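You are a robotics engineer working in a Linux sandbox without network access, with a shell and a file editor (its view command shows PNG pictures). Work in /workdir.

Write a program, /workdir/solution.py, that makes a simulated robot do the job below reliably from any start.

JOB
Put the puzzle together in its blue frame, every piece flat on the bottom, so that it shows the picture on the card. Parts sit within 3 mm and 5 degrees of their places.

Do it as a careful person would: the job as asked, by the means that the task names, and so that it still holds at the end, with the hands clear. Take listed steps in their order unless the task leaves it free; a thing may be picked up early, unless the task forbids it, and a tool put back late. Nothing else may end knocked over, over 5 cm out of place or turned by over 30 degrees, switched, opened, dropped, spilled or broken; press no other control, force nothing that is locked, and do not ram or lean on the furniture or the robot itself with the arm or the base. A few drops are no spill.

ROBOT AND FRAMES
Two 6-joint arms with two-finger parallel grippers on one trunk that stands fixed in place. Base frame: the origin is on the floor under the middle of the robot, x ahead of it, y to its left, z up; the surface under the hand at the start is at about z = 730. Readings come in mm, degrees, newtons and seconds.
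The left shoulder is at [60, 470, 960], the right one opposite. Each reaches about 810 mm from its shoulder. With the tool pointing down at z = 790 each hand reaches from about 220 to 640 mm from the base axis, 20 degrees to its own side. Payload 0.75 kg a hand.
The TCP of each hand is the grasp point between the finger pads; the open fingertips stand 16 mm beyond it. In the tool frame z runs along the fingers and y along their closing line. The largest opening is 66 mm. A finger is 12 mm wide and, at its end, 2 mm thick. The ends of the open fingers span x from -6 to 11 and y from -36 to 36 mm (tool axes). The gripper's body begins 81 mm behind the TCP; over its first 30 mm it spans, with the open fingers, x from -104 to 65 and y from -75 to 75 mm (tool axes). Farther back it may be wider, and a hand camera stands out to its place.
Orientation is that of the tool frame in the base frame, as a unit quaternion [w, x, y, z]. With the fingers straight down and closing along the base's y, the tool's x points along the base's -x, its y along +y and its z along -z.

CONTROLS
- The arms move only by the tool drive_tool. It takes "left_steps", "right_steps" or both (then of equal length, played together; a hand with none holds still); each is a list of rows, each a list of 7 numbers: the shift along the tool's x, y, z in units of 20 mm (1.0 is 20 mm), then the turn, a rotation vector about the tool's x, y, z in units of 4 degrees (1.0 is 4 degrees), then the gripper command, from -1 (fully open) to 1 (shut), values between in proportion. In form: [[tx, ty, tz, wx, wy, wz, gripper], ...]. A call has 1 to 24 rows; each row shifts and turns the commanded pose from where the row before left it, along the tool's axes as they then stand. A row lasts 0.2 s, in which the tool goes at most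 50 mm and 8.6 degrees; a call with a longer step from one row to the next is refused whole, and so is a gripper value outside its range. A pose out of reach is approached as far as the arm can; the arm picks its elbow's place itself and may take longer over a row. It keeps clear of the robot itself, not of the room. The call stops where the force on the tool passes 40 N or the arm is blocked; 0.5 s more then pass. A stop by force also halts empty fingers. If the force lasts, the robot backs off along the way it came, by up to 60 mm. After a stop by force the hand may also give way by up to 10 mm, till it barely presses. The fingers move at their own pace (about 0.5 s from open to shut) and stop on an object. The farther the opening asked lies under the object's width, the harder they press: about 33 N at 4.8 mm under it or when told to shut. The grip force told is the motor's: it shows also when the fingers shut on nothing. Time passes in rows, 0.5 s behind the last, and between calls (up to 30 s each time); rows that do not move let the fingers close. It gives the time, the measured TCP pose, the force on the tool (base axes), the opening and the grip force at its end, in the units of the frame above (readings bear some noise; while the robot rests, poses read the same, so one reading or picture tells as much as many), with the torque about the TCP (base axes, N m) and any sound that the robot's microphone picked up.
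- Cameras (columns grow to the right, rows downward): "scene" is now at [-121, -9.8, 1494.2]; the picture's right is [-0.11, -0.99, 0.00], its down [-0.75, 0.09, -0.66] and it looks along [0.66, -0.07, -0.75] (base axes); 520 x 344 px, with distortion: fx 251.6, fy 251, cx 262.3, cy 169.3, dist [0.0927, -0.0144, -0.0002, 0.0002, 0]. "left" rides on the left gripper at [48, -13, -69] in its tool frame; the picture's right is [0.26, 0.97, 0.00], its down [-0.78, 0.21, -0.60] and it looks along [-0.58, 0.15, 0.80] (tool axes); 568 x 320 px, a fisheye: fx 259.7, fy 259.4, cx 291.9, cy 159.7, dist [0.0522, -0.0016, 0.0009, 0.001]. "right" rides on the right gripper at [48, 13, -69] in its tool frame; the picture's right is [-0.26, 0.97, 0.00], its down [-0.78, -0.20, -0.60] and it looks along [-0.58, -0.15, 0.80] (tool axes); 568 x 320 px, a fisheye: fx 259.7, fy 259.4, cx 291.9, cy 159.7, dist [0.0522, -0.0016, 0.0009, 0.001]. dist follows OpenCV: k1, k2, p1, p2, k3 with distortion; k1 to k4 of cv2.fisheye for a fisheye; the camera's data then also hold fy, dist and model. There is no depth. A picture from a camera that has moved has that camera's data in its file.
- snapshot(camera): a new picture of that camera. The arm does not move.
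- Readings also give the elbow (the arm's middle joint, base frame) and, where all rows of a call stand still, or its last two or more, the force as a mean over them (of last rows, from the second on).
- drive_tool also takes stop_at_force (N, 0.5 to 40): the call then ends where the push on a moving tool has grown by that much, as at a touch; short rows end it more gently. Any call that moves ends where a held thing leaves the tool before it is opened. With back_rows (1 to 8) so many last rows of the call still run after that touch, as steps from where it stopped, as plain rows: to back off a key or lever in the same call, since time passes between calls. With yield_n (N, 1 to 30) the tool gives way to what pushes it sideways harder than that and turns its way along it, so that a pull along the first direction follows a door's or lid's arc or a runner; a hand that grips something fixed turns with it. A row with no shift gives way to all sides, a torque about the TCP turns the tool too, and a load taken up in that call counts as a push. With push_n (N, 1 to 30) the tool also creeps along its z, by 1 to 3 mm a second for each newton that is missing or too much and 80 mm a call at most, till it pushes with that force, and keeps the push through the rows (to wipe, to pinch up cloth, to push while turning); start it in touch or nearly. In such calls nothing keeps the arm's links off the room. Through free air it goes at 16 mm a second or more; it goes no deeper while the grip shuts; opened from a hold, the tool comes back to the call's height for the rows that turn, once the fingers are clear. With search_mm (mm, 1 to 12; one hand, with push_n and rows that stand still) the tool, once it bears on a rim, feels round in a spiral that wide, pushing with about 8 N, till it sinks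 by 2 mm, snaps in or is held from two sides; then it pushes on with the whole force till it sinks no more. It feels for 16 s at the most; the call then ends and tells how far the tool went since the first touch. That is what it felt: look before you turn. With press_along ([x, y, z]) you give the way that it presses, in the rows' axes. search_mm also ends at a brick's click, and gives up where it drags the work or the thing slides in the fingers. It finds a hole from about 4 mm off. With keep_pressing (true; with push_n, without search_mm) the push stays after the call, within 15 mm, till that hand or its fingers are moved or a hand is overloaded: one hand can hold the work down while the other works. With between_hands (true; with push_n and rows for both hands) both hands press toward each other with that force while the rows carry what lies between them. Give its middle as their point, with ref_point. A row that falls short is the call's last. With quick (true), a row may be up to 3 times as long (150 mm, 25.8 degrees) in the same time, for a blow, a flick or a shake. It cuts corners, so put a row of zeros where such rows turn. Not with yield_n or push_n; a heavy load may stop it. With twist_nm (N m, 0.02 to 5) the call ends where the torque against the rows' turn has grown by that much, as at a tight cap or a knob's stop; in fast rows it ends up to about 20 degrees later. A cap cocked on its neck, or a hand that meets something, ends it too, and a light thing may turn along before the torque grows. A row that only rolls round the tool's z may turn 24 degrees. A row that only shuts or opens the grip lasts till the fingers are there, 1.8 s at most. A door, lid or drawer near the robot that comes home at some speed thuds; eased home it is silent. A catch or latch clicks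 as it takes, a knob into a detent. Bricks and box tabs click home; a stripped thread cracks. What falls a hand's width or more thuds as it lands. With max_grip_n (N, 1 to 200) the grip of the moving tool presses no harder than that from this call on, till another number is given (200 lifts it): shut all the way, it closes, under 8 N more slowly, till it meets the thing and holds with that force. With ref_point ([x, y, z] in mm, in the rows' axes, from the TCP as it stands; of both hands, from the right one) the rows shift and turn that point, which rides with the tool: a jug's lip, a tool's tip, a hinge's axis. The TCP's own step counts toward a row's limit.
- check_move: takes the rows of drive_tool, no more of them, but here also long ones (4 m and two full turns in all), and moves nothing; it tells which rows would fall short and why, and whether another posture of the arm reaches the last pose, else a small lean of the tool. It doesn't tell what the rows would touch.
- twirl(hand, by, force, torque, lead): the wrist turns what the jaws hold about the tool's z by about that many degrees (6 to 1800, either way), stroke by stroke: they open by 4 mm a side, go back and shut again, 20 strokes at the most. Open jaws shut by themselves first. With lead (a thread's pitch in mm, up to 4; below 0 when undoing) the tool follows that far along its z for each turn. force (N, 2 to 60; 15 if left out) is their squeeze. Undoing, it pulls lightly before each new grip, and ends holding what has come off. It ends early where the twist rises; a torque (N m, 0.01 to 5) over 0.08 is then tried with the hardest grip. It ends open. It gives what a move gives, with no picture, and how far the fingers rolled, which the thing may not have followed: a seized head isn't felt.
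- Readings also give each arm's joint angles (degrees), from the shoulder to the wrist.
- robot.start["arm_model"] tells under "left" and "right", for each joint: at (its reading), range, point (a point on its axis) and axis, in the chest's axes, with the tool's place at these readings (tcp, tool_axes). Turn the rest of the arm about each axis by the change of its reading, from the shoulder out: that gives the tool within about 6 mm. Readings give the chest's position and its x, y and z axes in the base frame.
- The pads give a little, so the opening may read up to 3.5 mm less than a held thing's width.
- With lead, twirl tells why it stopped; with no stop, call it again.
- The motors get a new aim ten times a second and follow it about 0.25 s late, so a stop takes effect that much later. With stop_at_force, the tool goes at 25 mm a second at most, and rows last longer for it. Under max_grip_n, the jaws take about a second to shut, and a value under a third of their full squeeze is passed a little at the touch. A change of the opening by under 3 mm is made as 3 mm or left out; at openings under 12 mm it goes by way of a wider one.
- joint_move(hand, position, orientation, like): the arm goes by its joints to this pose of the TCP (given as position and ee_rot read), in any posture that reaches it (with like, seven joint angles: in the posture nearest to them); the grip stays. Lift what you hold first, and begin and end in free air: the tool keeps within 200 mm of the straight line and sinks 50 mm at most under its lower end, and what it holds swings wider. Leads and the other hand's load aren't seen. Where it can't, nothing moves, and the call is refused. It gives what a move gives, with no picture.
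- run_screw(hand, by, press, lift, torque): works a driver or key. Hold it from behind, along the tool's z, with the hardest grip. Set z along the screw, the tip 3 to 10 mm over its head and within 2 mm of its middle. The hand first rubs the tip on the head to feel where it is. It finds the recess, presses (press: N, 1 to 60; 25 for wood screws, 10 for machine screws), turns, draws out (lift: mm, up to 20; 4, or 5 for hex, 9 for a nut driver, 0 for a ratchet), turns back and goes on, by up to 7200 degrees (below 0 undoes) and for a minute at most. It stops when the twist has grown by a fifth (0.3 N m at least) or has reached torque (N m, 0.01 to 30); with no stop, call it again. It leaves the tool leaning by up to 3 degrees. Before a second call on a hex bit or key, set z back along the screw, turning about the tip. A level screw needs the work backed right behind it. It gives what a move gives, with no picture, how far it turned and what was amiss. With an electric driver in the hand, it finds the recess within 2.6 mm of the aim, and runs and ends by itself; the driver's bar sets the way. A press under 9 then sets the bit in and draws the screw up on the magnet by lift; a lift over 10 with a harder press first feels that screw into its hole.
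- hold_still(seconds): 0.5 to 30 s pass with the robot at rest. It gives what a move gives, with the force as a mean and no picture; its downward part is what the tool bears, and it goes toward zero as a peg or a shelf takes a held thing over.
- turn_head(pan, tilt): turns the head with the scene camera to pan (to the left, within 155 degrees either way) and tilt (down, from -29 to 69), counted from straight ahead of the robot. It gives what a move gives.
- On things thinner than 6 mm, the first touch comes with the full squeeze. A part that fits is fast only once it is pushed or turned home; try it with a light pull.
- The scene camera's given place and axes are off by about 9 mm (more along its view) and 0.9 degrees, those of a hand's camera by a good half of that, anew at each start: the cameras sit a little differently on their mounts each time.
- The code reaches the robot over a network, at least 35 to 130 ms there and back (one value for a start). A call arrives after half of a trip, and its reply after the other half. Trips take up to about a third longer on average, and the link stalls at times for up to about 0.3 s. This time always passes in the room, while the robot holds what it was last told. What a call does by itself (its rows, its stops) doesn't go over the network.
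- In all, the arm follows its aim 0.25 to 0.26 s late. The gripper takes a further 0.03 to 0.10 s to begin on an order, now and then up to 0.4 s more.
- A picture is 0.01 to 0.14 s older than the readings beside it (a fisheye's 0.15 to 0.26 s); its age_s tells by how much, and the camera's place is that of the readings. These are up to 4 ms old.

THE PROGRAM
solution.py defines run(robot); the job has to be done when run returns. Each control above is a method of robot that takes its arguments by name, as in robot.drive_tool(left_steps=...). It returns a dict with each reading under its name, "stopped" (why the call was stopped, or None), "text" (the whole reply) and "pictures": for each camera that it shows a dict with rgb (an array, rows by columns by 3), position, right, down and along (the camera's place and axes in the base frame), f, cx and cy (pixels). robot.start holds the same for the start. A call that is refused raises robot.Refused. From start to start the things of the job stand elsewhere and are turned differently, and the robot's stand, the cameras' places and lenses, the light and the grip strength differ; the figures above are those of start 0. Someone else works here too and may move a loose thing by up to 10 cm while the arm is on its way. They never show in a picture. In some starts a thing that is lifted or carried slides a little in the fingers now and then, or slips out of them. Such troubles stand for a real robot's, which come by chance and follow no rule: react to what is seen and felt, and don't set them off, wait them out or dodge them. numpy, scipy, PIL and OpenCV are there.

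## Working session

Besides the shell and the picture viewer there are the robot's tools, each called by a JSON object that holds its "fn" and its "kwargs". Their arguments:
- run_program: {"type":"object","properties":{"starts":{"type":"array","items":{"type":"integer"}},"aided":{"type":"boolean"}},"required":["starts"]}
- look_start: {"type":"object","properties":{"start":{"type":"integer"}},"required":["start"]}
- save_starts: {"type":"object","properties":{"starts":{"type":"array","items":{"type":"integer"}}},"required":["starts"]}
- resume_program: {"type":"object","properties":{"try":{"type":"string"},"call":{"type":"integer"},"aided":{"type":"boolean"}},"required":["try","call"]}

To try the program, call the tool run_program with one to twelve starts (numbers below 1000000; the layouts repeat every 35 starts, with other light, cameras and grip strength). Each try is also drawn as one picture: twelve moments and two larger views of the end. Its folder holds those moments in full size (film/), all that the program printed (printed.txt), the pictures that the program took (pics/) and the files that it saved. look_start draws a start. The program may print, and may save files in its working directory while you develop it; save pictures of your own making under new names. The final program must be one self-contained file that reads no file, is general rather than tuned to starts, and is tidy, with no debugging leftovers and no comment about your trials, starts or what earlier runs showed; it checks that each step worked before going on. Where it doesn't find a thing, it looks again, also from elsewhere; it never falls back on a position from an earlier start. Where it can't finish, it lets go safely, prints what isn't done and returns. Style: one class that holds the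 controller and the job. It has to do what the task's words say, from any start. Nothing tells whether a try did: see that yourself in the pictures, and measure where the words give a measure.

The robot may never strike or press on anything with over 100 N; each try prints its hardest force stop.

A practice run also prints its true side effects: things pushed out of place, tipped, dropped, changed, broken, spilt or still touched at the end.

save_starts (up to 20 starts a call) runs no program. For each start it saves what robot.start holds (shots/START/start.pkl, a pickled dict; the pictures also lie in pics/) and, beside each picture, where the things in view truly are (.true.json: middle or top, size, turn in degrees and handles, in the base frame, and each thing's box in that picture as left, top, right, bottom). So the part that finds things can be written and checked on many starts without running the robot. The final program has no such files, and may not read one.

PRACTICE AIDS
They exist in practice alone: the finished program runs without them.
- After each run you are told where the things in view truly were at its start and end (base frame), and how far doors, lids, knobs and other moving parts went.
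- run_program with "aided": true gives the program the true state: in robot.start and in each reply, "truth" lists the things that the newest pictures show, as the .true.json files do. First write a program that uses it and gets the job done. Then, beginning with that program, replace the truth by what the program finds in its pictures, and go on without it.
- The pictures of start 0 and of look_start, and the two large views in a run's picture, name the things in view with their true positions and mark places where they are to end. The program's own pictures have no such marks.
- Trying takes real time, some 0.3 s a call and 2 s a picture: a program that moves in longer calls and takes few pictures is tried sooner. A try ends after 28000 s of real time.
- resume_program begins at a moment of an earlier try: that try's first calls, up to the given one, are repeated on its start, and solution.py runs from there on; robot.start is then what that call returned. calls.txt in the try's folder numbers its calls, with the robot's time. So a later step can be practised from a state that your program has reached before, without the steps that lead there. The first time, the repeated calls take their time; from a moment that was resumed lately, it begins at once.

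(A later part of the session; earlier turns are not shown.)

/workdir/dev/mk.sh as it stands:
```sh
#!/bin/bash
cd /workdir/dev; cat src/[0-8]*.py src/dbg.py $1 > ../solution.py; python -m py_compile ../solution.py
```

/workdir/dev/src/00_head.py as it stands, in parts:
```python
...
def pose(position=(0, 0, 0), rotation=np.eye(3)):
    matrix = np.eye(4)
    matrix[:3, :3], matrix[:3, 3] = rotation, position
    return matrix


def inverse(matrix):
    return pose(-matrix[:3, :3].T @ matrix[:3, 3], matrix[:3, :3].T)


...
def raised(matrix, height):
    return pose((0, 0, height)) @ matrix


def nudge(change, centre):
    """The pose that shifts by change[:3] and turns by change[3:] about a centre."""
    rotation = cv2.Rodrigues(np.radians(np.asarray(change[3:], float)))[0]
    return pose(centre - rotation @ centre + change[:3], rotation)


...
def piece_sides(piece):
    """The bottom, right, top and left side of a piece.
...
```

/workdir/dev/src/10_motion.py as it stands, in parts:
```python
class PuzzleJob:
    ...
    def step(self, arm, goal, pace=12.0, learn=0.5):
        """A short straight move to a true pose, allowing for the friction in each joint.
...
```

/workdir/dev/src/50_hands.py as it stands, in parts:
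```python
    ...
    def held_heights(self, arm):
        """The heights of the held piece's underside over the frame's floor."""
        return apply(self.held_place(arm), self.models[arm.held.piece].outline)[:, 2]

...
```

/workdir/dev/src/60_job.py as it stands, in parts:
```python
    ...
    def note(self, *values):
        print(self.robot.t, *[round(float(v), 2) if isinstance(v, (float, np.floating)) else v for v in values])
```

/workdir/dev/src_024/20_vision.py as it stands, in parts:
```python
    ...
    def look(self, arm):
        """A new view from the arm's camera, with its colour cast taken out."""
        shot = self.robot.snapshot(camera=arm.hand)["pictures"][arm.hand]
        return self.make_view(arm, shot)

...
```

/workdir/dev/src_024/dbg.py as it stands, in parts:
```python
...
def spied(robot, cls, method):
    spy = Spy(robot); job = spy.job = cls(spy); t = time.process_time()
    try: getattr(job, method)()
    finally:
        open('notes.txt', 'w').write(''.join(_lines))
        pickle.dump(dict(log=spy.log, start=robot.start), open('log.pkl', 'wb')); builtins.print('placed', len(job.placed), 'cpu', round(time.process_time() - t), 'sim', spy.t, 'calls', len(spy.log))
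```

```bash
cd /workdir/dev; grep -v "snap\|held\|  at \| pick " ../runs/027_start4212/notes.txt | sed 's/  */ /g' | cut -c1-150 | awk '$2!="frame" || NR<12' | head -70
```

```text
259.8 frame [433.5 -75.02 760.28] card True {6: 1.24, 3: 1.19, 9: 1.12, 1: 1.17, 2: 1.22, 4: 1.25, 0: 1.24, 7: 1.16, 11: 1.22, 10: 1.0, 8: 0.91, 5: 1.
259.8 LOOSE {9: array([ 0.66, 1.28, 4.1 , 8.49, -1.25, 0.03]), 8: array([-0.95, -3.02, -0.69, 9.98, -2.3 , 1.41])}
262.2 frame [-0.35 0.91 0.16 0.46 -0.28 0.02] 0.77 292
262.2 CHECKED 8 [0. 0.79 4.67 8.23 1.18 2.22] 0.9 [0.21 0.29 1.14 1.44 1.99 0.32] [0. 1.48 0.44]
264.7 frame [-0.38 0.03 0.35 0.25 -0.44 0.04] 0.72 261
264.7 CHECKED 8 [ 0.19 0.68 4.79 7.1 -0.66 2.39] 0.64 [0.29 0.34 1.02 1.67 2.32 0.57] [-0.16 1.64 1.1 ]
264.7 DOUBTED [8]
273.0 frame [-1.65 -1.7 0.25 0.28 0.2 0.12] 0.7 342
273.0 SEAT 8 [-0.25 0.96 4.36 9.22 0.07 2.02] 0.8 8.26
273.0 PRESS 8
273.0 STROKE (array([-76.5 , 89.61, 2.5 ]), array([-76.5, 75. , 2.5]))
283.5 SEAT 8 [ 0.67 -1.76 1.63 0.73 0.43 2.02] 0.72 2.11
283.5 PRESS 8
283.5 STROKE None
296.5 SHOVE [1.81 0.61] [-0.33 0.96] 762.95
297.9 SHOVE [1.81 0.61] [ 0.11 -0.89] 762.99
299.3 SHOVE [1.81 0.61] [-1.52 1.65] 762.94
300.7 SHOVE [1.81 0.61] [ 1.19 -2.7 ] 763.06
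305.0 SEAT 8 [ 1.2 -1.4 1.54 0.48 0.82 1.54] 0.71 2.07
305.0 PRESS 8
305.0 STROKE None
318.1 SHOVE [1.46 1.17] [0.22 1.53] 762.91
319.6 SHOVE [1.46 1.17] [ 1.08 -0.69] 763.05
321.1 SHOVE [1.46 1.17] [-1.61 0.86] 763.08
322.5 SHOVE [1.46 1.17] [ 0.21 -0.99] 762.84
326.9 SEAT 8 [ 2.64 -0.31 1.56 0.86 0.3 1.09] 0.73 2.04
335.0 SEAT 9 [ 2.49 0.28 0.23 0.02 0.47 -0.19] 0.71 0.46
346.8 SEAT 8 [ 2.75 -0.18 0.13 0.69 0.01 1.08] 0.9 0.42
346.8 == piece 10 left [1. 0.] 18.0 True [622.27 269.64 751.43]
363.5 shut 47.3 48.2
384.7 == piece 10 right [-1. -0.] 25.0 False [314.43 115.58 755.45]
398.0 shut 47.3 48.2
410.9 SWEEP 1.2 [0.84 0.88] 3.67 0.17
414.0 RIM 1.99 2.1 0.0
415.2 LOWER 1.26 -0.18 0.11 0.0
416.4 LOWER 0.47 -0.26 0.15 0.0
419.5 SEAT 10 [ 0.01 -0.16 -0.2 0.07 -0.41 0.02] 0.92 0.07
Not done: pieces [0, 1, 2, 3, 4, 5, 6, 7, 11] are not in their places.
```

```bash
cd /workdir/dev; cat > e3.py <<'EOF'
class Jammer(PuzzleJob):
    rng=None; jams=0
    def insert(self, arm):
        if not super().insert(arm): return False
        if self.rng is None: self.rng=np.random.default_rng(int(abs(self.frame[0,3])*1000))
        r=self.rng; piece=arm.held.piece; c=self.models[piece].centre
        near=[np.r_[n,0] for n,_,j in piece_sides(piece) if j and j[2] in self.placed]
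        if near and self.jams<2 and r.random()<0.35:
            self.jams+=1; kind=r.integers(3); n=near[r.integers(len(near))]; self.note("JAM",kind,n)
            def go(place,pace=2.0): self.step(arm,self.puzzle@place@inverse(arm.held.pose),pace,0)
            z=self.held_heights(arm).mean()
            if kind==0:
                go(pose(-2*sum(near)+(0,0,z+1))); go(pose(-2*sum(near)+(0,0,z-5)))
            else:
                tilt=nudge((0,0,0,*(r.choice((-7,7))*np.cross(n,(0,0,1)))[:2],r.choice((-4,4))),c)
                go(raised(tilt,z)); h=(35,16)[kind-1]; go(raised(tilt,z+h),6.0)
                go(pose((*r.uniform(-5,5,2),z+h))@tilt); self.look(arm)
        return True
def run(robot): spied(robot, Jammer, 'run')
EOF
./mk.sh e3.py
```

```text
(no output)
```

{"fn": "run_program", "kwargs": {"starts": [4212,3,9,14,21,27,30,33]}}

```text
start 4212: the program ran to its end; ended at 693 s after 577 calls; force stops 0; side effects: none; picture: runs/028_start4212/film.png
truly, at the start (base frame, mm): puzzle piece middle [331.0, 212.0, 747.0], turned -24.0 degrees; puzzle piece middle [574.0, 5.0, 747.0], turned 18.0 degrees; puzzle piece middle [437.0, -269.0, 747.0], turned 7.0 degrees; puzzle piece middle [463.0, 113.0, 747.0], turned 20.0 degrees; puzzle piece middle [580.0, -510.0, 738.0], turned -170.0 degrees; puzzle piece middle [325.0, -392.0, 747.0], turned 1.0 degrees; puzzle piece middle [439.0, 325.0, 743.0], turned 102.0 degrees; puzzle piece middle [436.0, -419.0, 747.0], turned 124.0 degrees; puzzle piece middle [622.0, 268.0, 744.0], turned 1.0 degrees; puzzle piece middle [513.0, 221.0, 747.0], turned 47.0 degrees; puzzle piece middle [552.0, -277.0, 747.0], turned -45.0 degrees; puzzle piece middle [345.0, -300.0, 747.0],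 turned -163.0 degrees; puzzle frame middle [430.0, -75.0, 745.0], turned -90.0 degrees; cream project board middle [430.0, -75.0, 737.0], turned -90.0 degrees
truly, at the end (base frame, mm): puzzle piece middle [380.0, -4.0, 752.0], turned -89.0 degrees; puzzle piece middle [430.0, 3.0, 752.0], turned -90.0 degrees; puzzle piece middle [481.0, -4.0, 752.0], turned -90.0 degrees; puzzle piece middle [387.0, -47.0, 752.0], turned -90.0 degrees; puzzle piece middle [431.0, -48.0, 752.0], turned -90.0 degrees; puzzle piece middle [475.0, -48.0, 752.0], turned -90.0 degrees; puzzle piece middle [380.0, -99.0, 752.0], turned -90.0 degrees; puzzle piece middle [431.0, -99.0, 752.0], turned -90.0 degrees; puzzle piece middle [482.0, -99.0, 752.0], turned -90.0 degrees; puzzle piece middle [387.0, -148.0, 752.0], turned -90.0 degrees; puzzle piece middle [431.0, -142.0, 752.0], turned -90.0 degrees; puzzle piece middle [475.0, -149.0, 752.0], turned -91.0 degrees; box of coloured card middle [295.0, -880.0, 769.0], turned 180.0 degrees
placed 12 cpu 32 sim 693.2 calls 577

start 3: the program ran to its end; ended at 687 s after 596 calls; force stops 0; side effects: none; picture: runs/028_start3/film.png
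truly, at the start (base frame, mm): puzzle piece middle [304.0, 100.0, 747.0], turned -83.0 degrees; puzzle piece middle [592.0, -198.0, 747.0], turned -51.0 degrees; puzzle piece middle [455.0, -400.0, 747.0], turned 122.0 degrees; puzzle piece middle [419.0, 180.0, 738.0], turned 142.0 degrees; puzzle piece middle [448.0, -677.0, 738.0], turned -147.0 degrees; puzzle piece middle [338.0, -585.0, 747.0], turned 95.0 degrees; puzzle piece middle [618.0, 187.0, 738.0], turned 36.0 degrees; puzzle piece middle [587.0, -538.0, 747.0], turned 11.0 degrees; puzzle piece middle [527.0, -26.0, 747.0], turned 18.0 degrees; puzzle piece middle [396.0, -25.0, 747.0], turned -70.0 degrees; puzzle piece middle [535.0, -413.0, 747.0], turned -94.0 degrees; puzzle piece middle [352.0, -399.0, 747.0], turned -20.0 degrees; puzzle frame middle [430.0, -225.0, 745.0], turned -90.0 degrees; cream project board middle [430.0, -225.0, 737.0], turned -90.0 degrees
truly, at the end (base frame, mm): puzzle piece middle [380.0, -155.0, 752.0], turned -90.0 degrees; puzzle piece middle [431.0, -148.0, 752.0], turned -90.0 degrees; puzzle piece middle [482.0, -155.0, 752.0], turned -90.0 degrees; puzzle piece middle [387.0, -198.0, 752.0], turned -90.0 degrees; puzzle piece middle [431.0, -198.0, 752.0], turned -90.0 degrees; puzzle piece middle [475.0, -198.0, 752.0], turned -90.0 degrees; puzzle piece middle [380.0, -249.0, 752.0], turned -90.0 degrees; puzzle piece middle [431.0, -249.0, 752.0], turned -90.0 degrees; puzzle piece middle [482.0, -249.0, 752.0], turned -90.0 degrees; puzzle piece middle [387.0, -299.0, 752.0], turned -90.0 degrees; puzzle piece middle [431.0, -292.0, 752.0], turned -90.0 degrees; puzzle piece middle [475.0, -299.0, 752.0], turned -90.0 degrees; puzzle frame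 middle [431.0, -225.0, 745.0], turned -90.0 degrees; cream project board middle [430.0, -225.0, 737.0], turned -90.0 degrees
placed 12 cpu 32 sim 686.9 calls 596

start 9: the program ran to its end; ended at 678 s after 543 calls; force stops 0; side effects: none; picture: runs/028_start9/film.png
truly, at the start (base frame, mm): puzzle piece middle [325.0, 65.0, 747.0], turned 142.0 degrees; puzzle piece middle [325.0, -30.0, 747.0], turned 104.0 degrees; puzzle piece middle [444.0, -400.0, 747.0], turned -148.0 degrees; puzzle piece middle [537.0, -49.0, 747.0], turned -57.0 degrees; puzzle piece middle [398.0, -670.0, 738.0], turned 149.0 degrees; puzzle piece middle [304.0, -582.0, 747.0], turned -180.0 degrees; puzzle piece middle [505.0, 210.0, 738.0], turned -165.0 degrees; puzzle piece middle [549.0, -676.0, 738.0], turned -85.0 degrees; puzzle piece middle [628.0, 80.0, 743.0], turned -15.0 degrees; puzzle piece middle [426.0, 53.0, 747.0], turned -117.0 degrees; puzzle piece middle [597.0, -481.0, 747.0], turned -68.0 degrees; puzzle piece middle [371.0, -486.0, 747.0], turned 90.0 degrees; puzzle frame middle [430.0, -225.0, 745.0], turned -90.0 degrees; cream project board middle [430.0, -225.0, 737.0], turned -90.0 degrees
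truly, at the end (base frame, mm): puzzle piece middle [381.0, -154.0, 752.0], turned -90.0 degrees; puzzle piece middle [431.0, -147.0, 752.0], turned -90.0 degrees; puzzle piece middle [482.0, -154.0, 752.0], turned -90.0 degrees; puzzle piece middle [387.0, -198.0, 752.0], turned -90.0 degrees; puzzle piece middle [431.0, -198.0, 752.0], turned -90.0 degrees; puzzle piece middle [475.0, -198.0, 752.0], turned -90.0 degrees; puzzle piece middle [380.0, -248.0, 752.0], turned -91.0 degrees; puzzle piece middle [431.0, -249.0, 752.0], turned -90.0 degrees; puzzle piece middle [482.0, -249.0, 752.0], turned -90.0 degrees; puzzle piece middle [386.0, -298.0, 752.0], turned -90.0 degrees; puzzle piece middle [431.0, -291.0, 752.0], turned -91.0 degrees; puzzle piece middle [475.0, -299.0, 752.0], turned -91.0 degrees; puzzle frame middle [431.0, -224.0, 745.0], turned -90.0 degrees; cream project board middle [430.0, -225.0, 737.0], turned -90.0 degrees
placed 12 cpu 27 sim 678.1 calls 543

start 14: the program ran to its end; ended at 642 s after 545 calls; force stops 1, the hardest at 40 N; side effects: none; picture: runs/028_start14/film.png
truly, at the start (base frame, mm): puzzle piece middle [283.0, 156.0, 747.0], turned 29.0 degrees; puzzle piece middle [275.0, 70.0, 747.0], turned 104.0 degrees; puzzle piece middle [405.0, -291.0, 747.0], turned -97.0 degrees; puzzle piece middle [408.0, 172.0, 747.0], turned 75.0 degrees; puzzle piece middle [507.0, -501.0, 746.0], turned 28.0 degrees; puzzle piece middle [275.0, -442.0, 747.0], turned 1.0 degrees; puzzle piece middle [464.0, 284.0, 738.0], turned -54.0 degrees; puzzle piece middle [357.0, -468.0, 747.0], turned -16.0 degrees; puzzle piece middle [537.0, 47.0, 747.0], turned -63.0 degrees; puzzle piece middle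 [285.0, 262.0, 744.0], turned -79.0 degrees; puzzle piece middle [511.0, -297.0, 747.0], turned 153.0 degrees; puzzle piece middle [535.0, -163.0, 747.0], turned 53.0 degrees; box of coloured card middle [245.0, -930.0, 769.0], turned -180.0 degrees
truly, at the end (base frame, mm): puzzle piece middle [330.0, -54.0, 752.0], turned -90.0 degrees; puzzle piece middle [381.0, -47.0, 752.0], turned -90.0 degrees; puzzle piece middle [432.0, -54.0, 752.0], turned -90.0 degrees; puzzle piece middle [337.0, -98.0, 752.0], turned -90.0 degrees; puzzle piece middle [381.0, -98.0, 752.0], turned -90.0 degrees; puzzle piece middle [425.0, -98.0, 752.0], turned -90.0 degrees; puzzle piece middle [331.0, -148.0, 752.0], turned -90.0 degrees; puzzle piece middle [381.0, -149.0, 752.0], turned -90.0 degrees; puzzle piece middle [432.0, -149.0, 752.0], turned -90.0 degrees; puzzle piece middle [337.0, -198.0, 752.0], turned -91.0 degrees; puzzle piece middle [381.0, -192.0, 752.0], turned -90.0 degrees; puzzle piece middle [425.0, -199.0, 752.0], turned -90.0 degrees
placed 12 cpu 28 sim 641.9 calls 545

start 21: the program ran to its end; ended at 731 s after 608 calls; force stops 0; side effects: none; picture: runs/028_start21/film.png
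truly, at the start (base frame, mm): puzzle piece middle [332.0, 136.0, 747.0], turned 6.0 degrees; puzzle piece middle [328.0, 40.0, 747.0], turned 68.0 degrees; puzzle piece middle [441.0, -405.0, 747.0], turned -2.0 degrees; puzzle piece middle [414.0, 185.0, 747.0], turned -153.0 degrees; puzzle piece middle [579.0, -603.0, 738.0], turned 60.0 degrees; puzzle piece middle [356.0, -582.0, 738.0], turned 124.0 degrees; puzzle piece middle [603.0, 182.0, 746.0], turned -13.0 degrees; puzzle piece middle [448.0, -573.0, 743.0], turned -7.0 degrees; puzzle piece middle [630.0, 90.0, 738.0], turned 102.0 degrees; puzzle piece middle [434.0, 64.0, 747.0], turned 133.0 degrees; puzzle piece middle [540.0, -342.0, 747.0], turned -163.0 degrees; puzzle piece middle [336.0, -354.0, 747.0], turned 83.0 degrees; puzzle frame middle [430.0, -175.0, 745.0], turned -90.0 degrees; cream project board middle [430.0, -175.0, 737.0], turned -90.0 degrees
truly, at the end (base frame, mm): puzzle piece middle [379.0, -105.0, 752.0], turned -90.0 degrees; puzzle piece middle [430.0, -98.0, 752.0], turned -90.0 degrees; puzzle piece middle [481.0, -105.0, 752.0], turned -91.0 degrees; puzzle piece middle [386.0, -149.0, 752.0], turned -90.0 degrees; puzzle piece middle [430.0, -149.0, 752.0], turned -90.0 degrees; puzzle piece middle [474.0, -149.0, 752.0], turned -90.0 degrees; puzzle piece middle [380.0, -200.0, 752.0], turned -90.0 degrees; puzzle piece middle [430.0, -200.0, 752.0], turned -90.0 degrees; puzzle piece middle [627.0, 78.0, 738.0], turned 83.0 degrees; puzzle piece middle [386.0, -249.0, 752.0], turned -89.0 degrees; puzzle piece middle [430.0, -243.0, 752.0], turned -90.0 degrees; puzzle piece middle [474.0, -249.0, 752.0], turned -90.0 degrees
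placed 11 cpu 27 sim 730.6 calls 608

start 27: the program ran to its end; ended at 686 s after 547 calls; force stops 0; side effects: none; picture: runs/028_start27/film.png
truly, at the start (base frame, mm): puzzle piece middle [366.0, 200.0, 747.0], turned 170.0 degrees; puzzle piece middle [375.0, 120.0, 747.0], turned 104.0 degrees; puzzle piece middle [630.0, -127.0, 747.0], turned -119.0 degrees; puzzle piece middle [634.0, 99.0, 747.0], turned -136.0 degrees; puzzle piece middle [520.0, -360.0, 747.0], turned 35.0 degrees; puzzle piece middle [408.0, -474.0, 743.0], turned -52.0 degrees; puzzle piece middle [477.0, 216.0, 747.0], turned 147.0 degrees; puzzle piece middle [671.0, -432.0, 744.0], turned -109.0 degrees; puzzle piece middle [595.0, 300.0, 746.0], turned 128.0 degrees; puzzle piece middle [480.0, 113.0, 747.0], turned 179.0 degrees; puzzle piece middle [642.0, -219.0, 747.0], turned -3.0 degrees; puzzle piece middle [381.0, -271.0, 747.0], turned 79.0 degrees; puzzle frame middle [480.0, -75.0, 745.0], turned -90.0 degrees; cream project board middle [480.0, -75.0, 737.0], turned -90.0 degrees
truly, at the end (base frame, mm): puzzle piece middle [429.0, -6.0, 752.0], turned -91.0 degrees; puzzle piece middle [479.0, 1.0, 752.0], turned -90.0 degrees; puzzle piece middle [530.0, -7.0, 752.0], turned -91.0 degrees; puzzle piece middle [435.0, -49.0, 752.0], turned -91.0 degrees; puzzle piece middle [479.0, -50.0, 752.0], turned -90.0 degrees; puzzle piece middle [523.0, -50.0, 752.0], turned -91.0 degrees; puzzle piece middle [428.0, -100.0, 752.0], turned -89.0 degrees; puzzle piece middle [479.0, -101.0, 752.0], turned -91.0 degrees; puzzle piece middle [530.0, -101.0, 752.0], turned -90.0 degrees; puzzle piece middle [435.0, -150.0, 752.0],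 turned -90.0 degrees; puzzle piece middle [479.0, -143.0, 752.0], turned -90.0 degrees; puzzle piece middle [523.0, -151.0, 752.0], turned -91.0 degrees; box of coloured card middle [345.0, -880.0, 769.0], turned 180.0 degrees
placed 12 cpu 31 sim 686.0 calls 547

start 30: the program ran to its end; ended at 854 s after 743 calls; force stops 0; side effects: none; picture: runs/028_start30/film.png
truly, at the start (base frame, mm): puzzle piece middle [228.0, 208.0, 747.0], turned -34.0 degrees; puzzle piece middle [226.0, 50.0, 747.0], turned -85.0 degrees; puzzle piece middle [338.0, -295.0, 747.0], turned -142.0 degrees; puzzle piece middle [481.0, 47.0, 747.0], turned -135.0 degrees; puzzle piece middle [473.0, -444.0, 747.0], turned -174.0 degrees; puzzle piece middle [246.0, -532.0, 742.0], turned 56.0 degrees; puzzle piece middle [331.0, 260.0, 744.0], turned -68.0 degrees; puzzle piece middle [271.0, -428.0, 747.0], turned 56.0 degrees; puzzle piece middle [425.0, 214.0, 747.0], turned 59.0 degrees; puzzle piece middle [354.0, 61.0, 747.0], turned -45.0 degrees; puzzle piece middle [449.0, -333.0, 747.0], turned -37.0 degrees; puzzle piece middle [217.0, -333.0, 747.0], turned 103.0 degrees; puzzle frame middle [330.0, -125.0, 745.0], turned -90.0 degrees; cream project board middle [330.0, -125.0, 737.0], turned -90.0 degrees; harbour picture card middle [667.0, -203.0, 841.0], turned -67.0 degrees
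truly, at the end (base frame, mm): puzzle piece middle [281.0, -54.0, 752.0], turned -90.0 degrees; puzzle piece middle [332.0, -48.0, 752.0], turned -90.0 degrees; puzzle piece middle [382.0, -54.0, 752.0], turned -90.0 degrees; puzzle piece middle [288.0, -98.0, 752.0], turned -90.0 degrees; puzzle piece middle [332.0, -98.0, 752.0], turned -90.0 degrees; puzzle piece middle [376.0, -98.0, 752.0], turned -90.0 degrees; puzzle piece middle [281.0, -149.0, 752.0], turned -90.0 degrees; puzzle piece middle [332.0, -149.0, 752.0], turned -90.0 degrees; puzzle piece middle [382.0, -149.0, 752.0], turned -90.0 degrees; puzzle piece middle [288.0, -198.0, 752.0], turned -90.0 degrees; puzzle piece middle [332.0, -192.0, 752.0], turned -90.0 degrees; puzzle piece middle [376.0, -199.0, 752.0], turned -90.0 degrees
placed 12 cpu 34 sim 854.2 calls 743

start 33: the program ran to its end; ended at 790 s after 652 calls; force stops 0; side effects: none; picture: runs/028_start33/film.png
truly, at the start (base frame, mm): puzzle piece middle [282.0, 186.0, 747.0], turned 6.0 degrees; puzzle piece middle [275.0, 70.0, 747.0], turned 104.0 degrees; puzzle piece middle [407.0, -323.0, 747.0], turned 178.0 degrees; puzzle piece middle [345.0, 280.0, 738.0], turned 129.0 degrees; puzzle piece middle [532.0, -403.0, 747.0], turned -170.0 degrees; puzzle piece middle [271.0, -502.0, 746.0], turned -136.0 degrees; puzzle piece middle [517.0, 306.0, 738.0], turned 166.0 degrees; puzzle piece middle [495.0, -558.0, 738.0], turned 81.0 degrees; puzzle piece middle [548.0, 165.0, 747.0], turned -47.0 degrees; puzzle piece middle [401.0, 91.0, 747.0], turned -84.0 degrees; puzzle piece middle [518.0, -281.0, 747.0], turned 83.0 degrees; puzzle piece middle [548.0, -198.0, 747.0], turned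 77.0 degrees; box of coloured card middle [245.0, -930.0, 769.0], turned 180.0 degrees
truly, at the end (base frame, mm): puzzle piece middle [331.0, -54.0, 752.0], turned -90.0 degrees; puzzle piece middle [382.0, -48.0, 752.0], turned -90.0 degrees; puzzle piece middle [432.0, -55.0, 752.0], turned -90.0 degrees; puzzle piece middle [338.0, -98.0, 752.0], turned -90.0 degrees; puzzle piece middle [381.0, -98.0, 752.0], turned -90.0 degrees; puzzle piece middle [425.0, -99.0, 752.0], turned -90.0 degrees; puzzle piece middle [331.0, -149.0, 752.0], turned -91.0 degrees; puzzle piece middle [381.0, -149.0, 752.0], turned -90.0 degrees; puzzle piece middle [432.0, -150.0, 752.0], turned -90.0 degrees; puzzle piece middle [337.0, -198.0, 752.0], turned -90.0 degrees; puzzle piece middle [381.0, -192.0, 752.0], turned -91.0 degrees; puzzle piece middle [425.0, -199.0, 752.0], turned -91.0 degrees
placed 12 cpu 33 sim 790.3 calls 652
```

```bash
cd /workdir/dev; cp final.py ../solution.py; python sm.py 028 | cut -c1-700; grep -n -B8 -A6 STOP ../runs/028_start14/notes.txt | sed 's/  */ /g' | cut -c1-260
```

```text
##### 028_start14 69.4 frame [ 384.04 -123.46 762.3 ] card True  n 12 weak {} | placed 12 cpu 28 sim 641.9 calls 545
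   8r:2/4/0 9r:2/6/1 10l*:2/0/0 10r:5/8/1 11r:6/6/1 4l:2/6/1 5r:4/5/1 6r:2/5/4 7r:2/6/1 0l:2/7/1 1l*:4/0/0 1r:2/6/3 2l*:3/0/0 2r:3/7/1 3l*:2/0/0 3r:2/9/1 16
     156.5 10r 191.5 JAM 2 [-1. 0. 0.] 
     242.4 4l 273.2 JAM 1 [0. 1. 0.] 
     589.9 3r STOP  row 1 (right hand): the force on the tool passed its limit at 40 N (t; 637.6 DOUBTED []; The puzzle is complete. 
##### 028_start21 35.5 frame [ 434.34 -173.2 761.1 ] card True  n 12 weak {} | placed 11 cpu 27 sim 730.6 calls 608
   8r:2/4/0 9r:3/6/1 10l*:10/0/0 10l*:10/0/0 4r:6/6/1 10l*:4/0/0 10l*:0/0/0 10l*:10/0/0 5r:4/5/1 0l*:2/0/0 0r:3/7/1 1l*:2/0/0 1r:3/7/1 11r:3/4/0 6r:5/5/1 7r:2/6/2 2l*:4/0/0 2r:3/9/1 3l*:3/0/0 3r:5/6/5 20
     99.7 10l* 123.0 GIVE UP 10 
     126.0 10l* 142.7 GIVE UP 10 
     189.9 10l* 207.9 held [ 2.44 0.46 0.86 3.69 -1.2 -0.28] 0.14; 207.9 GIVE UP 10 
     210.5 10l* 213.2 ELSEWHERE [-8.26 -1.83 0.72 -0.3 -0.13 -6.65] 
     213.2 10l* 238.2 GIVE UP 10 
     394.6 1r 431.8 JAM 0 [0. 1. 0.] 
     465.5 6r 498.2 SEAT 6 [ 0.83 0.62 2.33 -0.49 3.6 0.9 ] 0.92 4.03; 498.2 PRESS 6; 498.2 STROKE None; 524.2 DOUBTED [] 
##### 028_start27 77.8 frame [482.75 -78.89 760.76] card True  n 12 weak {10: 0.98} | placed 12 cpu 31 sim 686.0 calls 547
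   8r:6/4/0 9r:2/8/1 4l:2/6/1 10l*:2/0/0 10r:2/8/1 11r:2/7/1 5r:2/4/1 6r:3/4/1 7r*:3/0/0 7r:2/6/2 0l:2/6/3 1l:5/14/1 2l*:3/0/0 2r:3/6/2 3l*:3/0/0 3r:3/7/2 16
     227.1 10r 262.9 JAM 0 [-1. 0. 0.] 
     555.6 2r 591.3 JAM 2 [-1. 0. 0.] 
     631.6 3r 682.0 DOUBTED []; The puzzle is complete. 
##### 028_start3 67.6 frame [ 436.46 -224.18 759.45] card True  n 12 weak {10: 0.99} | placed 12 cpu 32 sim 686.9 calls 596
   8r:4/6/0 9r:3/7/2 10r:3/6/1 11r:2/10/5 4r:2/9/2 5r:7/7/2 6r:4/0/0 6r:3/4/0 7r:3/6/2 0r:3/0/0 0r:4/7/2 1l*:4/0/0 1r:0/0/0 1r:5/6/2 2l*:5/0/0 2r:2/6/2 3r:2/8/3 17
     144.1 10r 175.8 JAM 0 [-1. 0. 0.] 
     181.0 11r 223.3 JAM 0 [-1. 0. 0.] 
     322.5 6r STOP  row 4 (right hand): the held thing left the tool; the commanded pose ; 336.0 GONE 40.0; 336.0 GIVE UP 6 
     404.7 0r STOP  row 6 (right hand): the held thing left the tool; the commanded pose ; 418.6 INSERT FAILED; 419.8 GONE 40.0; 422.6 RECOVER 0 [353.33 -19.37 831.4 ]; 427.9 DOUBTED [] 
     502.9 1r 510.7 VANISHED; 510.7 GIVE UP 1; 513.4 RECOVER 1 [318.1 -2.64 754.05]; 514.7 FALLEN 1 [np.float64(0.07)]; 517.1 FALLEN 1 [np.float64(0.11), np.float64(0.12), np.float64(0.14), np.float64 
     628.4 3r 683.2 DOUBTED []; The puzzle is complete. 
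##### 028_start30 43.2 frame [ 328.5 -127.08 759.62] card True  n 12 weak {} | placed 12 cpu 34 sim 854.2 calls 743
   8r:3/8/0 9r:2/6/2 10l*:0/0/0 10l*:0/0/0 10l*:4/0/0 10r:6/7/1 11r*:3/0/0 11r:3/7/1 11r:0/0/0 4l*:2/0/0 4l:3/8/4 5r:3/7/1 6r:2/0/0 6r:2/4/1 7r:3/9/1 0l*:4/0/0 0l:4/8/2 1l*:4/0/0 1r:2/6/2 2l:6/8/2 3r:6/9/1 21
     126.6 10l* 130.8 ELSEWHERE [-61.09 0.92 2.67 -2.25 1.06 3.27] 
     130.8 10l* 134.2 ELSEWHERE [-26.98 2.3 -0.31 0.14 0.43 2.6 ] 
     228.1 11r 262.8 JAM 1 [-1. 0. 0.]; 270.7 SEAT unseen 11 0.32; 270.7 RECOVER 11 [ 376.87 -199.65 797.46]; 278.6 DOUBTED [9]; 280.3 PRESS 9; 280.3 STROKE None; 297.1 SEAT 9 [-0.26 -4.44 0.53 -0.11 -0.76 -0.96] 0.95 0.93; 297.1 PRESS 9; 297.1 STROKE None ...
     329.1 11r 336.0 ELSEWHERE [ -1.25 0.56 -4.4 1.09 -11.88 -1.44]; 342.7 DOUBTED [9]; 345.3 PRESS 9; 345.3 STROKE None; 362.4 SEAT 9 [-0.41 -4.42 0.43 -0.11 -0.58 -0.95] 0.95 0.75; 362.4 PRESS 9; 362.4 STROKE None; 378.5 SEAT 9 [-0.47 -4.37 0.49 -0. -0.94 -0.99] 0.96 0.92; 378.5 PRESS 9 ...
     534.0 6r STOP  row 4 (right hand): the held thing left the tool; the commanded pose ; 547.3 GONE 40.3; 547.3 GIVE UP 6 
     647.7 0l 684.0 JAM 0 [0. 1. 0.] 
     806.2 3r 850.5 DOUBTED []; The puzzle is complete. 
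##### 028_start33 61.1 frame [ 376.14 -125.85 760.91] card True  n 12 weak {} | placed 12 cpu 33 sim 790.3 calls 652
   8r:3/4/0 9r:4/8/2 9r:4/8/1 9r:2/6/1 10l*:3/0/0 10r:2/7/1 11r:2/7/1 4l:5/6/1 5r:3/6/3 6r:3/4/2 7r:4/7/1 0l:2/7/1 1l*:2/0/0 1r:3/8/1 2l*:3/0/0 2r:2/9/1 3l*:3/0/0 3r:2/8/1 18
     90.0 9r 127.7 JAM 2 [-1. 0. 0.]; 135.2 SEAT unseen 9 0.39; 135.2 RECOVER 9 [425.99 -97.96 782. ]; 138.5 DOUBTED [] 
     138.5 9r 167.7 JAM 2 [-1. 0. 0.]; 174.8 SEAT unseen 9 0.29; 174.8 RECOVER 9 [428.9 -98.94 780.97]; 178.9 DOUBTED [] 
     178.9 9r 209.2 DOUBTED [] 
     491.0 0l 524.9 SEAT 0 [ 0.5 0.09 1.19 3.89 -0.72 -0.37] 0.91 3.08; 524.9 PRESS 0; 524.9 STROKE None; 559.1 DOUBTED [] 
     736.5 3r 785.9 DOUBTED []; The puzzle is complete. 
##### 028_start4212 92.3 frame [432. -77.45 759.77] card True  n 12 weak {10: 0.98} | placed 12 cpu 32 sim 693.2 calls 577
   8r:3/4/0 9r:3/7/2 9r:3/8/1 10l*:3/0/0 10r:2/10/1 11r:2/9/1 4l*:2/0/0 4l:5/7/2 5r:4/6/0 6r:2/4/1 7r:3/6/2 0l:3/9/2 1l:3/7/1 2l:2/9/0 3l*:3/0/0 3r:4/6/2 16
     118.6 9r 158.1 JAM 1 [-1. 0. 0.]; 165.3 SEAT 9 [ 2.08 -1.18 7.07 8.73 8.52 1.63] 0.87 14.63; 166.8 DOUBTED [] 
     166.8 9r 195.6 JAM 0 [-1. 0. 0.]; 203.8 DOUBTED [] 
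     637.2 3r 689.2 DOUBTED []; The puzzle is complete. 
##### 028_start9 61.2 frame [ 426.66 -231.09 759.96] card True  n 12 weak {} | placed 12 cpu 27 sim 678.1 calls 543
   8r:2/4/0 9r:3/14/1 10l*:4/0/0 10r:0/0/0 10r:3/8/1 11r:3/7/1 4r:2/6/2 5r:2/7/3 6r:5/4/1 7r:2/8/3 0r:2/6/1 1r:5/6/1 2l*:5/0/0 2r:3/8/2 3l*:2/0/0 3r:4/7/1 16
     133.4 10l* 158.4 held [ 0.39 -1.34 -0.08 6.8 -0.27 0.34] 0.8 
     175.5 10r 184.8 ELSEWHERE [ 2.03 34.35 0.02 0.25 0.04 -3.8 ] 
     184.8 10r 215.0 JAM 2 [-1. 0. 0.] 
     301.5 5r 344.2 JAM 0 [-1. 0. 0.] 
     628.3 3r 674.0 DOUBTED []; The puzzle is complete. 
656-627.3 frame [ 0.02 -0.11 0.23 0.02 0.07 0.04] 0.92 1037
657-627.3 at [-1.08 0.98 5.94 0.36 0.12 0.09] goal [0. 0. 5.51 0. ]
658-627.3 LOWER 1.14 5.74 6.18 5.81
659- snap 215 call 535
660-628.5 held [-0.02 -0.04 -0.02 0.13 0.16 -0.15] 0.9
661-628.5 frame [-0.02 0.12 -0.18 0.04 -0.13 -0.06] 0.85 963
662-628.5 at [-0.62 0.53 5.77 0.12 0.42 -0.11] goal [0. 0. 5.52 0. ]
663-628.5 LOWER 0.67 5.53 6.0 5.82
664:STOP stopped in row 1 (right hand): the force on the tool passed its limit at 40 N (the readings are from after the stop); the commanded pose is now the measured one time_s: 629.6|left_position: [434.7, 415.7, 1034.7]|left_ee_rot: [-0.016, 0.72, -0.693, 0.
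665- snap 216 call 538
666-631.0 frame [-0.03 0.48 0.04 0.01 -0.05 -0.01] 0.89 1413
667-631.0 SEAT 3 [-0.83 0.17 0.55 0.94 0.23 -0.9 ] 1.0 1.17
668- snap 217 call 540
669-633.3 frame [-1.19 0.46 0.52 0.39 0.08 -0.07] 0.94 1733
670-633.3 CHECKED 8 [-0.35 0.75 0.25 -0.32 0.78 -0.08] 0.93 [0.27 0.26 1.37 2.39 2.06 0.51] [-0.43 0.81 -0.15]
```

```bash
cd /workdir/dev; grep -v "snap\|held\|  at " ../runs/028_start21/notes.txt | sed 's/  */ /g' | cut -c1-170 | awk '$2!="frame"' | sed -n '8,75p'
```

```text
65.8 == piece 9 right [-0. -1.] 0.0 False [ 356.37 -580.05 752.47]
73.5 pick 15.0 [ 0.93 -1.16 14.57 -0.56 -0.38 0.18]
74.8 pick 0.0 [ 0.09 -1.86 0.22 -0.53 0.02 -0.02]
76.0 pick 0.0 [-0.09 -0.39 0.11 -0.06 0.05 0.03]
77.3 shut 52.2 53.2
92.7 SWEEP 1.2 [-1.22 -0.77] 4.33 0.95
95.8 RIM 4.49 5.0 5.31
96.9 LOWER 0.73 6.24 6.32 5.41
99.7 SEAT 9 [-0.73 0.7 -0.3 0.28 -0.32 -0.12] 0.98 -0.04
99.7 == piece 10 left [-1. -0.] 33.0 True [632.9 88.98 750.65]
110.7 pick 15.0 [-2.26 -2.25 19.47 -0.25 0.7 -0.02]
112.3 pick 0.0 [-0.92 -2.11 6.83 -0.61 0.76 0.25]
113.6 pick 15.0 [-0.34 -1.87 12.91 0.07 -0.33 -0. ]
114.9 pick 0.0 [-2.59 -3.01 6.96 -0.5 0.4 0.09]
116.2 pick 15.0 [-0.08 -0.53 12.08 0.15 -0.16 0.14]
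117.6 pick 0.0 [-1.38 -1.73 6.76 -0.3 0.77 0.26]
118.9 pick 15.0 [ 0.98 1.31 9.96 0.31 -0.49 -0.41]
120.3 pick 0.0 [-0.92 -1.58 6.82 -0.35 0.49 0.24]
121.6 pick 15.0 [ 1.08 2.2 8.73 -0.01 -0.48 -0.11]
123.0 pick 0.0 [-1.18 -2.17 6.92 -0.52 0.69 0.16]
123.0 GIVE UP 10
126.0 == piece 10 left [-1. -0.] 33.0 True [632.93 94.43 748.17]
130.6 pick 15.0 [ 2.7 2.63 10.56 0.55 -0.7 -0.32]
132.0 pick 0.0 [-0.93 -2.61 6.88 -0.48 0.37 -0.23]
133.3 pick 15.0 [-0.02 1.04 10.72 0.13 -0.11 0.06]
134.7 pick 0.0 [-1.41 -1.5 6.65 -0.07 0.11 0.14]
136.0 pick 15.0 [ 1.84 1.66 9.85 0.44 -0.37 0.04]
137.3 pick 0.0 [-1.38 -3.1 6.92 -0.51 0.26 0.23]
138.7 pick 15.0 [ 0.64 0.38 9.72 0.31 -0.08 -0.01]
140.0 pick 0.0 [-1.69 -2.01 6.81 -0.27 0.66 0.41]
141.3 pick 15.0 [ 1.42 3.15 7.54 0.15 -0.03 -0.17]
142.7 pick 0.0 [-0.57 -2.02 6.86 -0.38 0.09 -0.13]
142.7 GIVE UP 10
149.4 == piece 4 right [0. 1.] 0.0 False [332.62 42.22 756.26]
157.4 pick 15.0 [ 2.22 -2.37 16.46 -0.36 -0.31 -0.08]
159.0 pick 0.0 [-0.49 -1.51 -1.67 0. 0.44 0.08]
160.1 pick 0.0 [ 0.34 -0.9 -1.68 -0.02 0.09 0.05]
161.2 pick 0.0 [ 1.69 0.52 1.64 -0.07 -0.24 0.06]
162.5 pick 0.0 [ 1.25 0.13 1.88 -0.06 -0.18 0.06]
163.6 pick 0.0 [ 0.07 -0.45 -0.04 -0.07 -0.09 0.07]
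165.4 shut 45.2 46.2
183.1 SWEEP 1.2 [0.44 0.3 ] 4.92 0.47
185.8 RIM 3.4 3.7 0.0
187.2 LOWER 0.89 0.48 0.64 0.0
189.9 SEAT 4 [ 0.23 -0.08 -0.6 0.04 0.26 -0.13] 0.93 -0.48
189.9 == piece 10 left [-1. -0.] 36.0 True [633.45 94.09 748.23]
201.0 pick 15.0 [-2.01 -3.41 20.38 -0.74 0.37 0.13]
202.2 pick 15.0 [-0.19 0.26 15.04 -0.1 0.28 -0.07]
203.5 pick 0.0 [-0.44 -0.83 1.96 -0.08 0.19 0.09]
204.6 pick 0.0 [-0.33 -1.35 1.82 0.15 0.27 0.47]
206.5 shut 47.1 48.2
207.9 GIVE UP 10
210.5 == piece 10 left [-1. -0.] 36.0 True [633.15 94.34 748.35]
213.2 ELSEWHERE [-8.26 -1.83 0.72 -0.3 -0.13 -6.65]
213.2 == piece 10 left [-0. -1.] 38.0 True [636.65 86.62 748.95]
227.4 pick 15.0 [-1.97 -2.27 18.39 0.13 0.35 -0.26]
228.9 pick 0.0 [ 0.67 -1.13 2.6 -0.41 0.26 1.9 ]
230.1 pick 0.0 [ 0.58 -1.82 1.99 0. 0.51 1.31]
231.3 pick 0.0 [ 0.7 -1.96 2.3 -0.3 -0.04 0.85]
232.4 pick 0.0 [ 0.53 -1.82 2.38 -0.28 -0.05 0.94]
233.6 pick 0.0 [ 0.64 -1.83 2.22 -0. -0.04 0.96]
234.8 pick 0.0 [ 0.66 -1.82 2.03 -0.09 0.32 1.05]
235.9 pick 0.0 [ 0.69 -1.95 2.15 0.34 -0.16 0.65]
237.1 pick 0.0 [ 0.72 -1.88 2.18 -0.17 -0.02 0.75]
238.2 pick 0.0 [ 1.04 -1.91 2.16 -0.43 0.4 0.51]
238.2 GIVE UP 10
241.2 == piece 5 right [-1. -0.] 10.0 False [ 584.16 -598.46 753.37]
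250.8 pick 15.0 [ 2.95 1.72 14.92 0.29 -0.04 -0.06]
```

```bash
cd /workdir/dev; for r in 021_start21 022_start56 023_start91; do echo $r; grep -v "snap\|  at " ../runs/$r/notes.txt | sed 's/  */ /g' | cut -c1-120 | awk '/== piece/{on=($4==10 && $5=="left")} on' | head -24; done; grep -n "snap\|== piece 10\|pick" ../runs/028_start21/notes.txt | sed -n '/== piece 10/,$p' | awk '/snap/{s=$3} /pick|==/{print s, $0}' | sed 's/  */ /g' | cut -c1-100 | sed -n '1,5p;22,50p'; cat g1.py
```

```text
021_start21
124.8 == piece 10 left [-1. -0.] 33.0 True [630.75 87.95 752.33]
135.5 pick 15.0 [-1.35 -0.56 16.28 -0.27 0.13 -0.06] 0.94
137.1 pick 0.0 [-2.42 -3.32 6.99 -0.63 0.58 0.49] 0.91
138.4 pick 15.0 [-1.13 -0.31 13.91 -0.02 0.12 -0.21] 0.94
139.8 pick 0.0 [-1.45 -1.52 6.84 -0.37 0.65 0.21] 0.94
141.1 pick 15.0 [ 1.05 0.32 9.93 0.09 -0.35 -0.07] 0.93
142.4 pick 0.0 [-0.49 -1.85 6.78 -0.25 0.02 -0.1 ] 0.92
143.8 pick 15.0 [ 1.13 0.84 9.86 -0.19 -0.21 0.02] 0.92
145.1 pick 0.0 [-2.27 -2. 6.81 -0.21 0.48 0.07] 0.93
146.4 pick 15.0 [ 0.77 1.36 9.37 0.43 -0.35 -0.05] 0.94
147.8 pick 0.0 [-1.45 -1.92 6.84 -0.42 0.43 0.08] 0.94
147.8 GIVE UP 10
150.7 == piece 10 left [-1. -0.] 33.0 True [632.39 93.66 747.98]
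155.1 pick 15.0 [ 0.35 0.06 13.69 -0.32 -0.47 0.19] 0.94
156.5 pick 0.0 [-0.87 -2.14 6.95 -0.59 0.57 0.13] 0.94
157.8 pick 15.0 [ 0.73 -0.28 10.62 0.22 -0.1 -0.02] 0.93
159.2 pick 0.0 [-1.15 -1.33 6.66 -0.11 0.62 0.47] 0.94
160.5 pick 15.0 [ 0.84 1.55 6.34 0.33 -0.34 -0.01] 0.94
161.6 pick 0.0 [-1.31 -2.32 6.84 -0.44 0.51 0. ] 0.94
163.0 pick 15.0 [ 2.57 1.92 6.76 0.02 -0.44 -0.03] 0.94
164.1 pick 0.0 [-0.74 -2.81 6.82 -0.23 -0.19 -0.08] 0.91
165.4 pick 15.0 [-0.41 2.49 9.46 0.5 -0.56 -0.04] 0.95
166.7 pick 0.0 [-0.9 -0.68 6.84 -0.34 0.76 0.23] 0.93
166.7 GIVE UP 10
022_start56
117.1 == piece 10 left [-1. -0.] 33.0 True [630.3 94.84 751.53]
128.1 pick 15.0 [ 2.81 -0.54 14. 0.15 -0.07 0.38] 0.95
129.5 pick 0.0 [ 0.97 -2.91 3.16 -0.06 0.02 0.01] 0.94
130.6 pick 0.0 [-0.29 -3.21 2.31 -0.44 0.44 0.28] 0.95
131.9 pick 0.0 [ 0.3 -2.37 2.42 0.09 0.61 0.74] 0.94
133.1 pick 0.0 [ 0.73 -1.96 3.13 -0.19 0.03 -0.08] 0.95
134.2 pick 0.0 [ 0.77 -2.1 3.01 -0.18 0.33 0.21] 0.94
135.4 pick 0.0 [ 0.78 -2.28 2.8 -0.14 0.15 0.48] 0.95
136.5 pick 0.0 [ 0.45 -2.13 2.9 -0.31 0.12 -0.05] 0.94
137.7 pick 0.0 [ 0.51 -2.11 2.84 -0.2 0.16 0.05] 0.95
138.8 pick 0.0 [ 0.54 -2.14 2.84 -0.23 0.24 0.08] 0.94
138.8 GIVE UP 10
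183.2 == piece 10 left [-1. -0.] 36.0 True [631.95 95.62 747.47]
194.0 pick 15.0 [ 0.71 -2.95 16.74 -0.31 -0.07 0.07] 0.95
195.5 pick 0.0 [ 0.32 -1.86 1.69 -0.35 0.04 0.1 ] 0.95
196.7 pick 0.0 [ 0.25 -1.45 1.54 -0.18 0.15 0.3 ] 0.94
197.8 pick 0.0 [-0.8 -1.68 1.44 0.06 0.13 -0. ] 0.95
199.2 shut 47.2 48.2
200.6 held [-4.48 0.28 -0.03 0.36 0.08 -2.06] 0.96
204.3 held [ 0.01 -0.02 -0.04 -0.05 0.1 0.03] 0.87
023_start91
174.1 == piece 10 left [-1. -0.] 31.0 True [634.29 90.15 752.55]
185.1 pick 15.0 [-2.63 -3.94 21.46 -0.65 0.3 -0.16]
186.3 pick 15.0 [-0.73 -0.84 16.67 0.15 -0.14 0.04]
187.8 pick 0.0 [-0.32 -0.33 1.56 -0.19 0.15 -0.11]
189.0 pick 0.0 [-0.88 -0.92 1.45 0.02 0.16 0. ]
190.8 shut 47.2 48.2
192.2 held [-4.21 -0.26 0.57 1.15 0.54 -2.09] 0.95
196.0 held [ 0.03 -0.04 0.01 0.05 0.02 0.04] 0.84
 90:99.7 == piece 10 left [-1. -0.] 33.0 True [632.9 88.98 750.65]
33 93:110.7 pick 15.0 [-2.26 -2.25 19.47 -0.25 0.7 -0.02]
34 95:112.3 pick 0.0 [-0.92 -2.11 6.83 -0.61 0.76 0.25]
35 97:113.6 pick 15.0 [-0.34 -1.87 12.91 0.07 -0.33 -0. ]
36 99:114.9 pick 0.0 [-2.59 -3.01 6.96 -0.5 0.4 0.09]
53 134:142.7 pick 0.0 [-0.57 -2.02 6.86 -0.38 0.09 -0.13]
55 139:157.4 pick 15.0 [ 2.22 -2.37 16.46 -0.36 -0.31 -0.08]
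56 141:159.0 pick 0.0 [-0.49 -1.51 -1.67 0. 0.44 0.08]
57 143:160.1 pick 0.0 [ 0.34 -0.9 -1.68 -0.02 0.09 0.05]
58 145:161.2 pick 0.0 [ 1.69 0.52 1.64 -0.07 -0.24 0.06]
59 147:162.5 pick 0.0 [ 1.25 0.13 1.88 -0.06 -0.18 0.06]
60 149:163.6 pick 0.0 [ 0.07 -0.45 -0.04 -0.07 -0.09 0.07]
70 189:189.9 == piece 10 left [-1. -0.] 36.0 True [633.45 94.09 748.23]
72 192:201.0 pick 15.0 [-2.01 -3.41 20.38 -0.74 0.37 0.13]
73 194:202.2 pick 15.0 [-0.19 0.26 15.04 -0.1 0.28 -0.07]
74 196:203.5 pick 0.0 [-0.44 -0.83 1.96 -0.08 0.19 0.09]
75 198:204.6 pick 0.0 [-0.33 -1.35 1.82 0.15 0.27 0.47]
76 203:210.5 == piece 10 left [-1. -0.] 36.0 True [633.15 94.34 748.35]
77 206:213.2 == piece 10 left [-0. -1.] 38.0 True [636.65 86.62 748.95]
79 209:227.4 pick 15.0 [-1.97 -2.27 18.39 0.13 0.35 -0.26]
80 211:228.9 pick 0.0 [ 0.67 -1.13 2.6 -0.41 0.26 1.9 ]
81 213:230.1 pick 0.0 [ 0.58 -1.82 1.99 0. 0.51 1.31]
82 215:231.3 pick 0.0 [ 0.7 -1.96 2.3 -0.3 -0.04 0.85]
83 217:232.4 pick 0.0 [ 0.53 -1.82 2.38 -0.28 -0.05 0.94]
84 219:233.6 pick 0.0 [ 0.64 -1.83 2.22 -0. -0.04 0.96]
85 221:234.8 pick 0.0 [ 0.66 -1.82 2.03 -0.09 0.32 1.05]
86 223:235.9 pick 0.0 [ 0.69 -1.95 2.15 0.34 -0.16 0.65]
87 225:237.1 pick 0.0 [ 0.72 -1.88 2.18 -0.17 -0.02 0.75]
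88 227:238.2 pick 0.0 [ 1.04 -1.91 2.16 -0.43 0.4 0.51]
90 232:250.8 pick 15.0 [ 2.95 1.72 14.92 0.29 -0.04 -0.06]
91 234:252.1 pick 0.0 [ 0.91 1.05 -1.48 0.32 0.21 -0.01]
92 236:253.3 pick 0.0 [ 0.12 2.12 -4.07 0.34 -0.04 0.09]
93 238:254.4 pick 0.0 [-0.24 -0.3 0.53 0.16 0.12 -0.27]
104 277:288.9 pick 15.0 [ 0.84 -0.31 15.73 -0.21 0.25 0.29]
from rep import *
R=Run(sys.argv[1]); ims=[]
for n in map(int,sys.argv[3:]):
    v=R.view(n); j=R.job; im=canvas(v,float(sys.argv[2]))
    if n+1<len(R.snaps): R.state(n+1)
    P=j.puzzle if j.puzzle is not None else j.frame
    if P is not None: dots(im,v,apply(P,j.landmarks(v,P)['point']))
    a=j.arms[v.arm.hand]
    if a.held: dots(im,v,apply(j.tool(v.arm)@a.held.pose,j.models[a.held.piece].edges['point']),(255,0,255))
    for i,k in j.loose.items(): dots(im,v,apply(k.pose,j.models[i].outline),(0,255,255))
    text(im,str(n)); ims.append(im)
sheet(ims,2 if len(ims)<=4 else 3)
```

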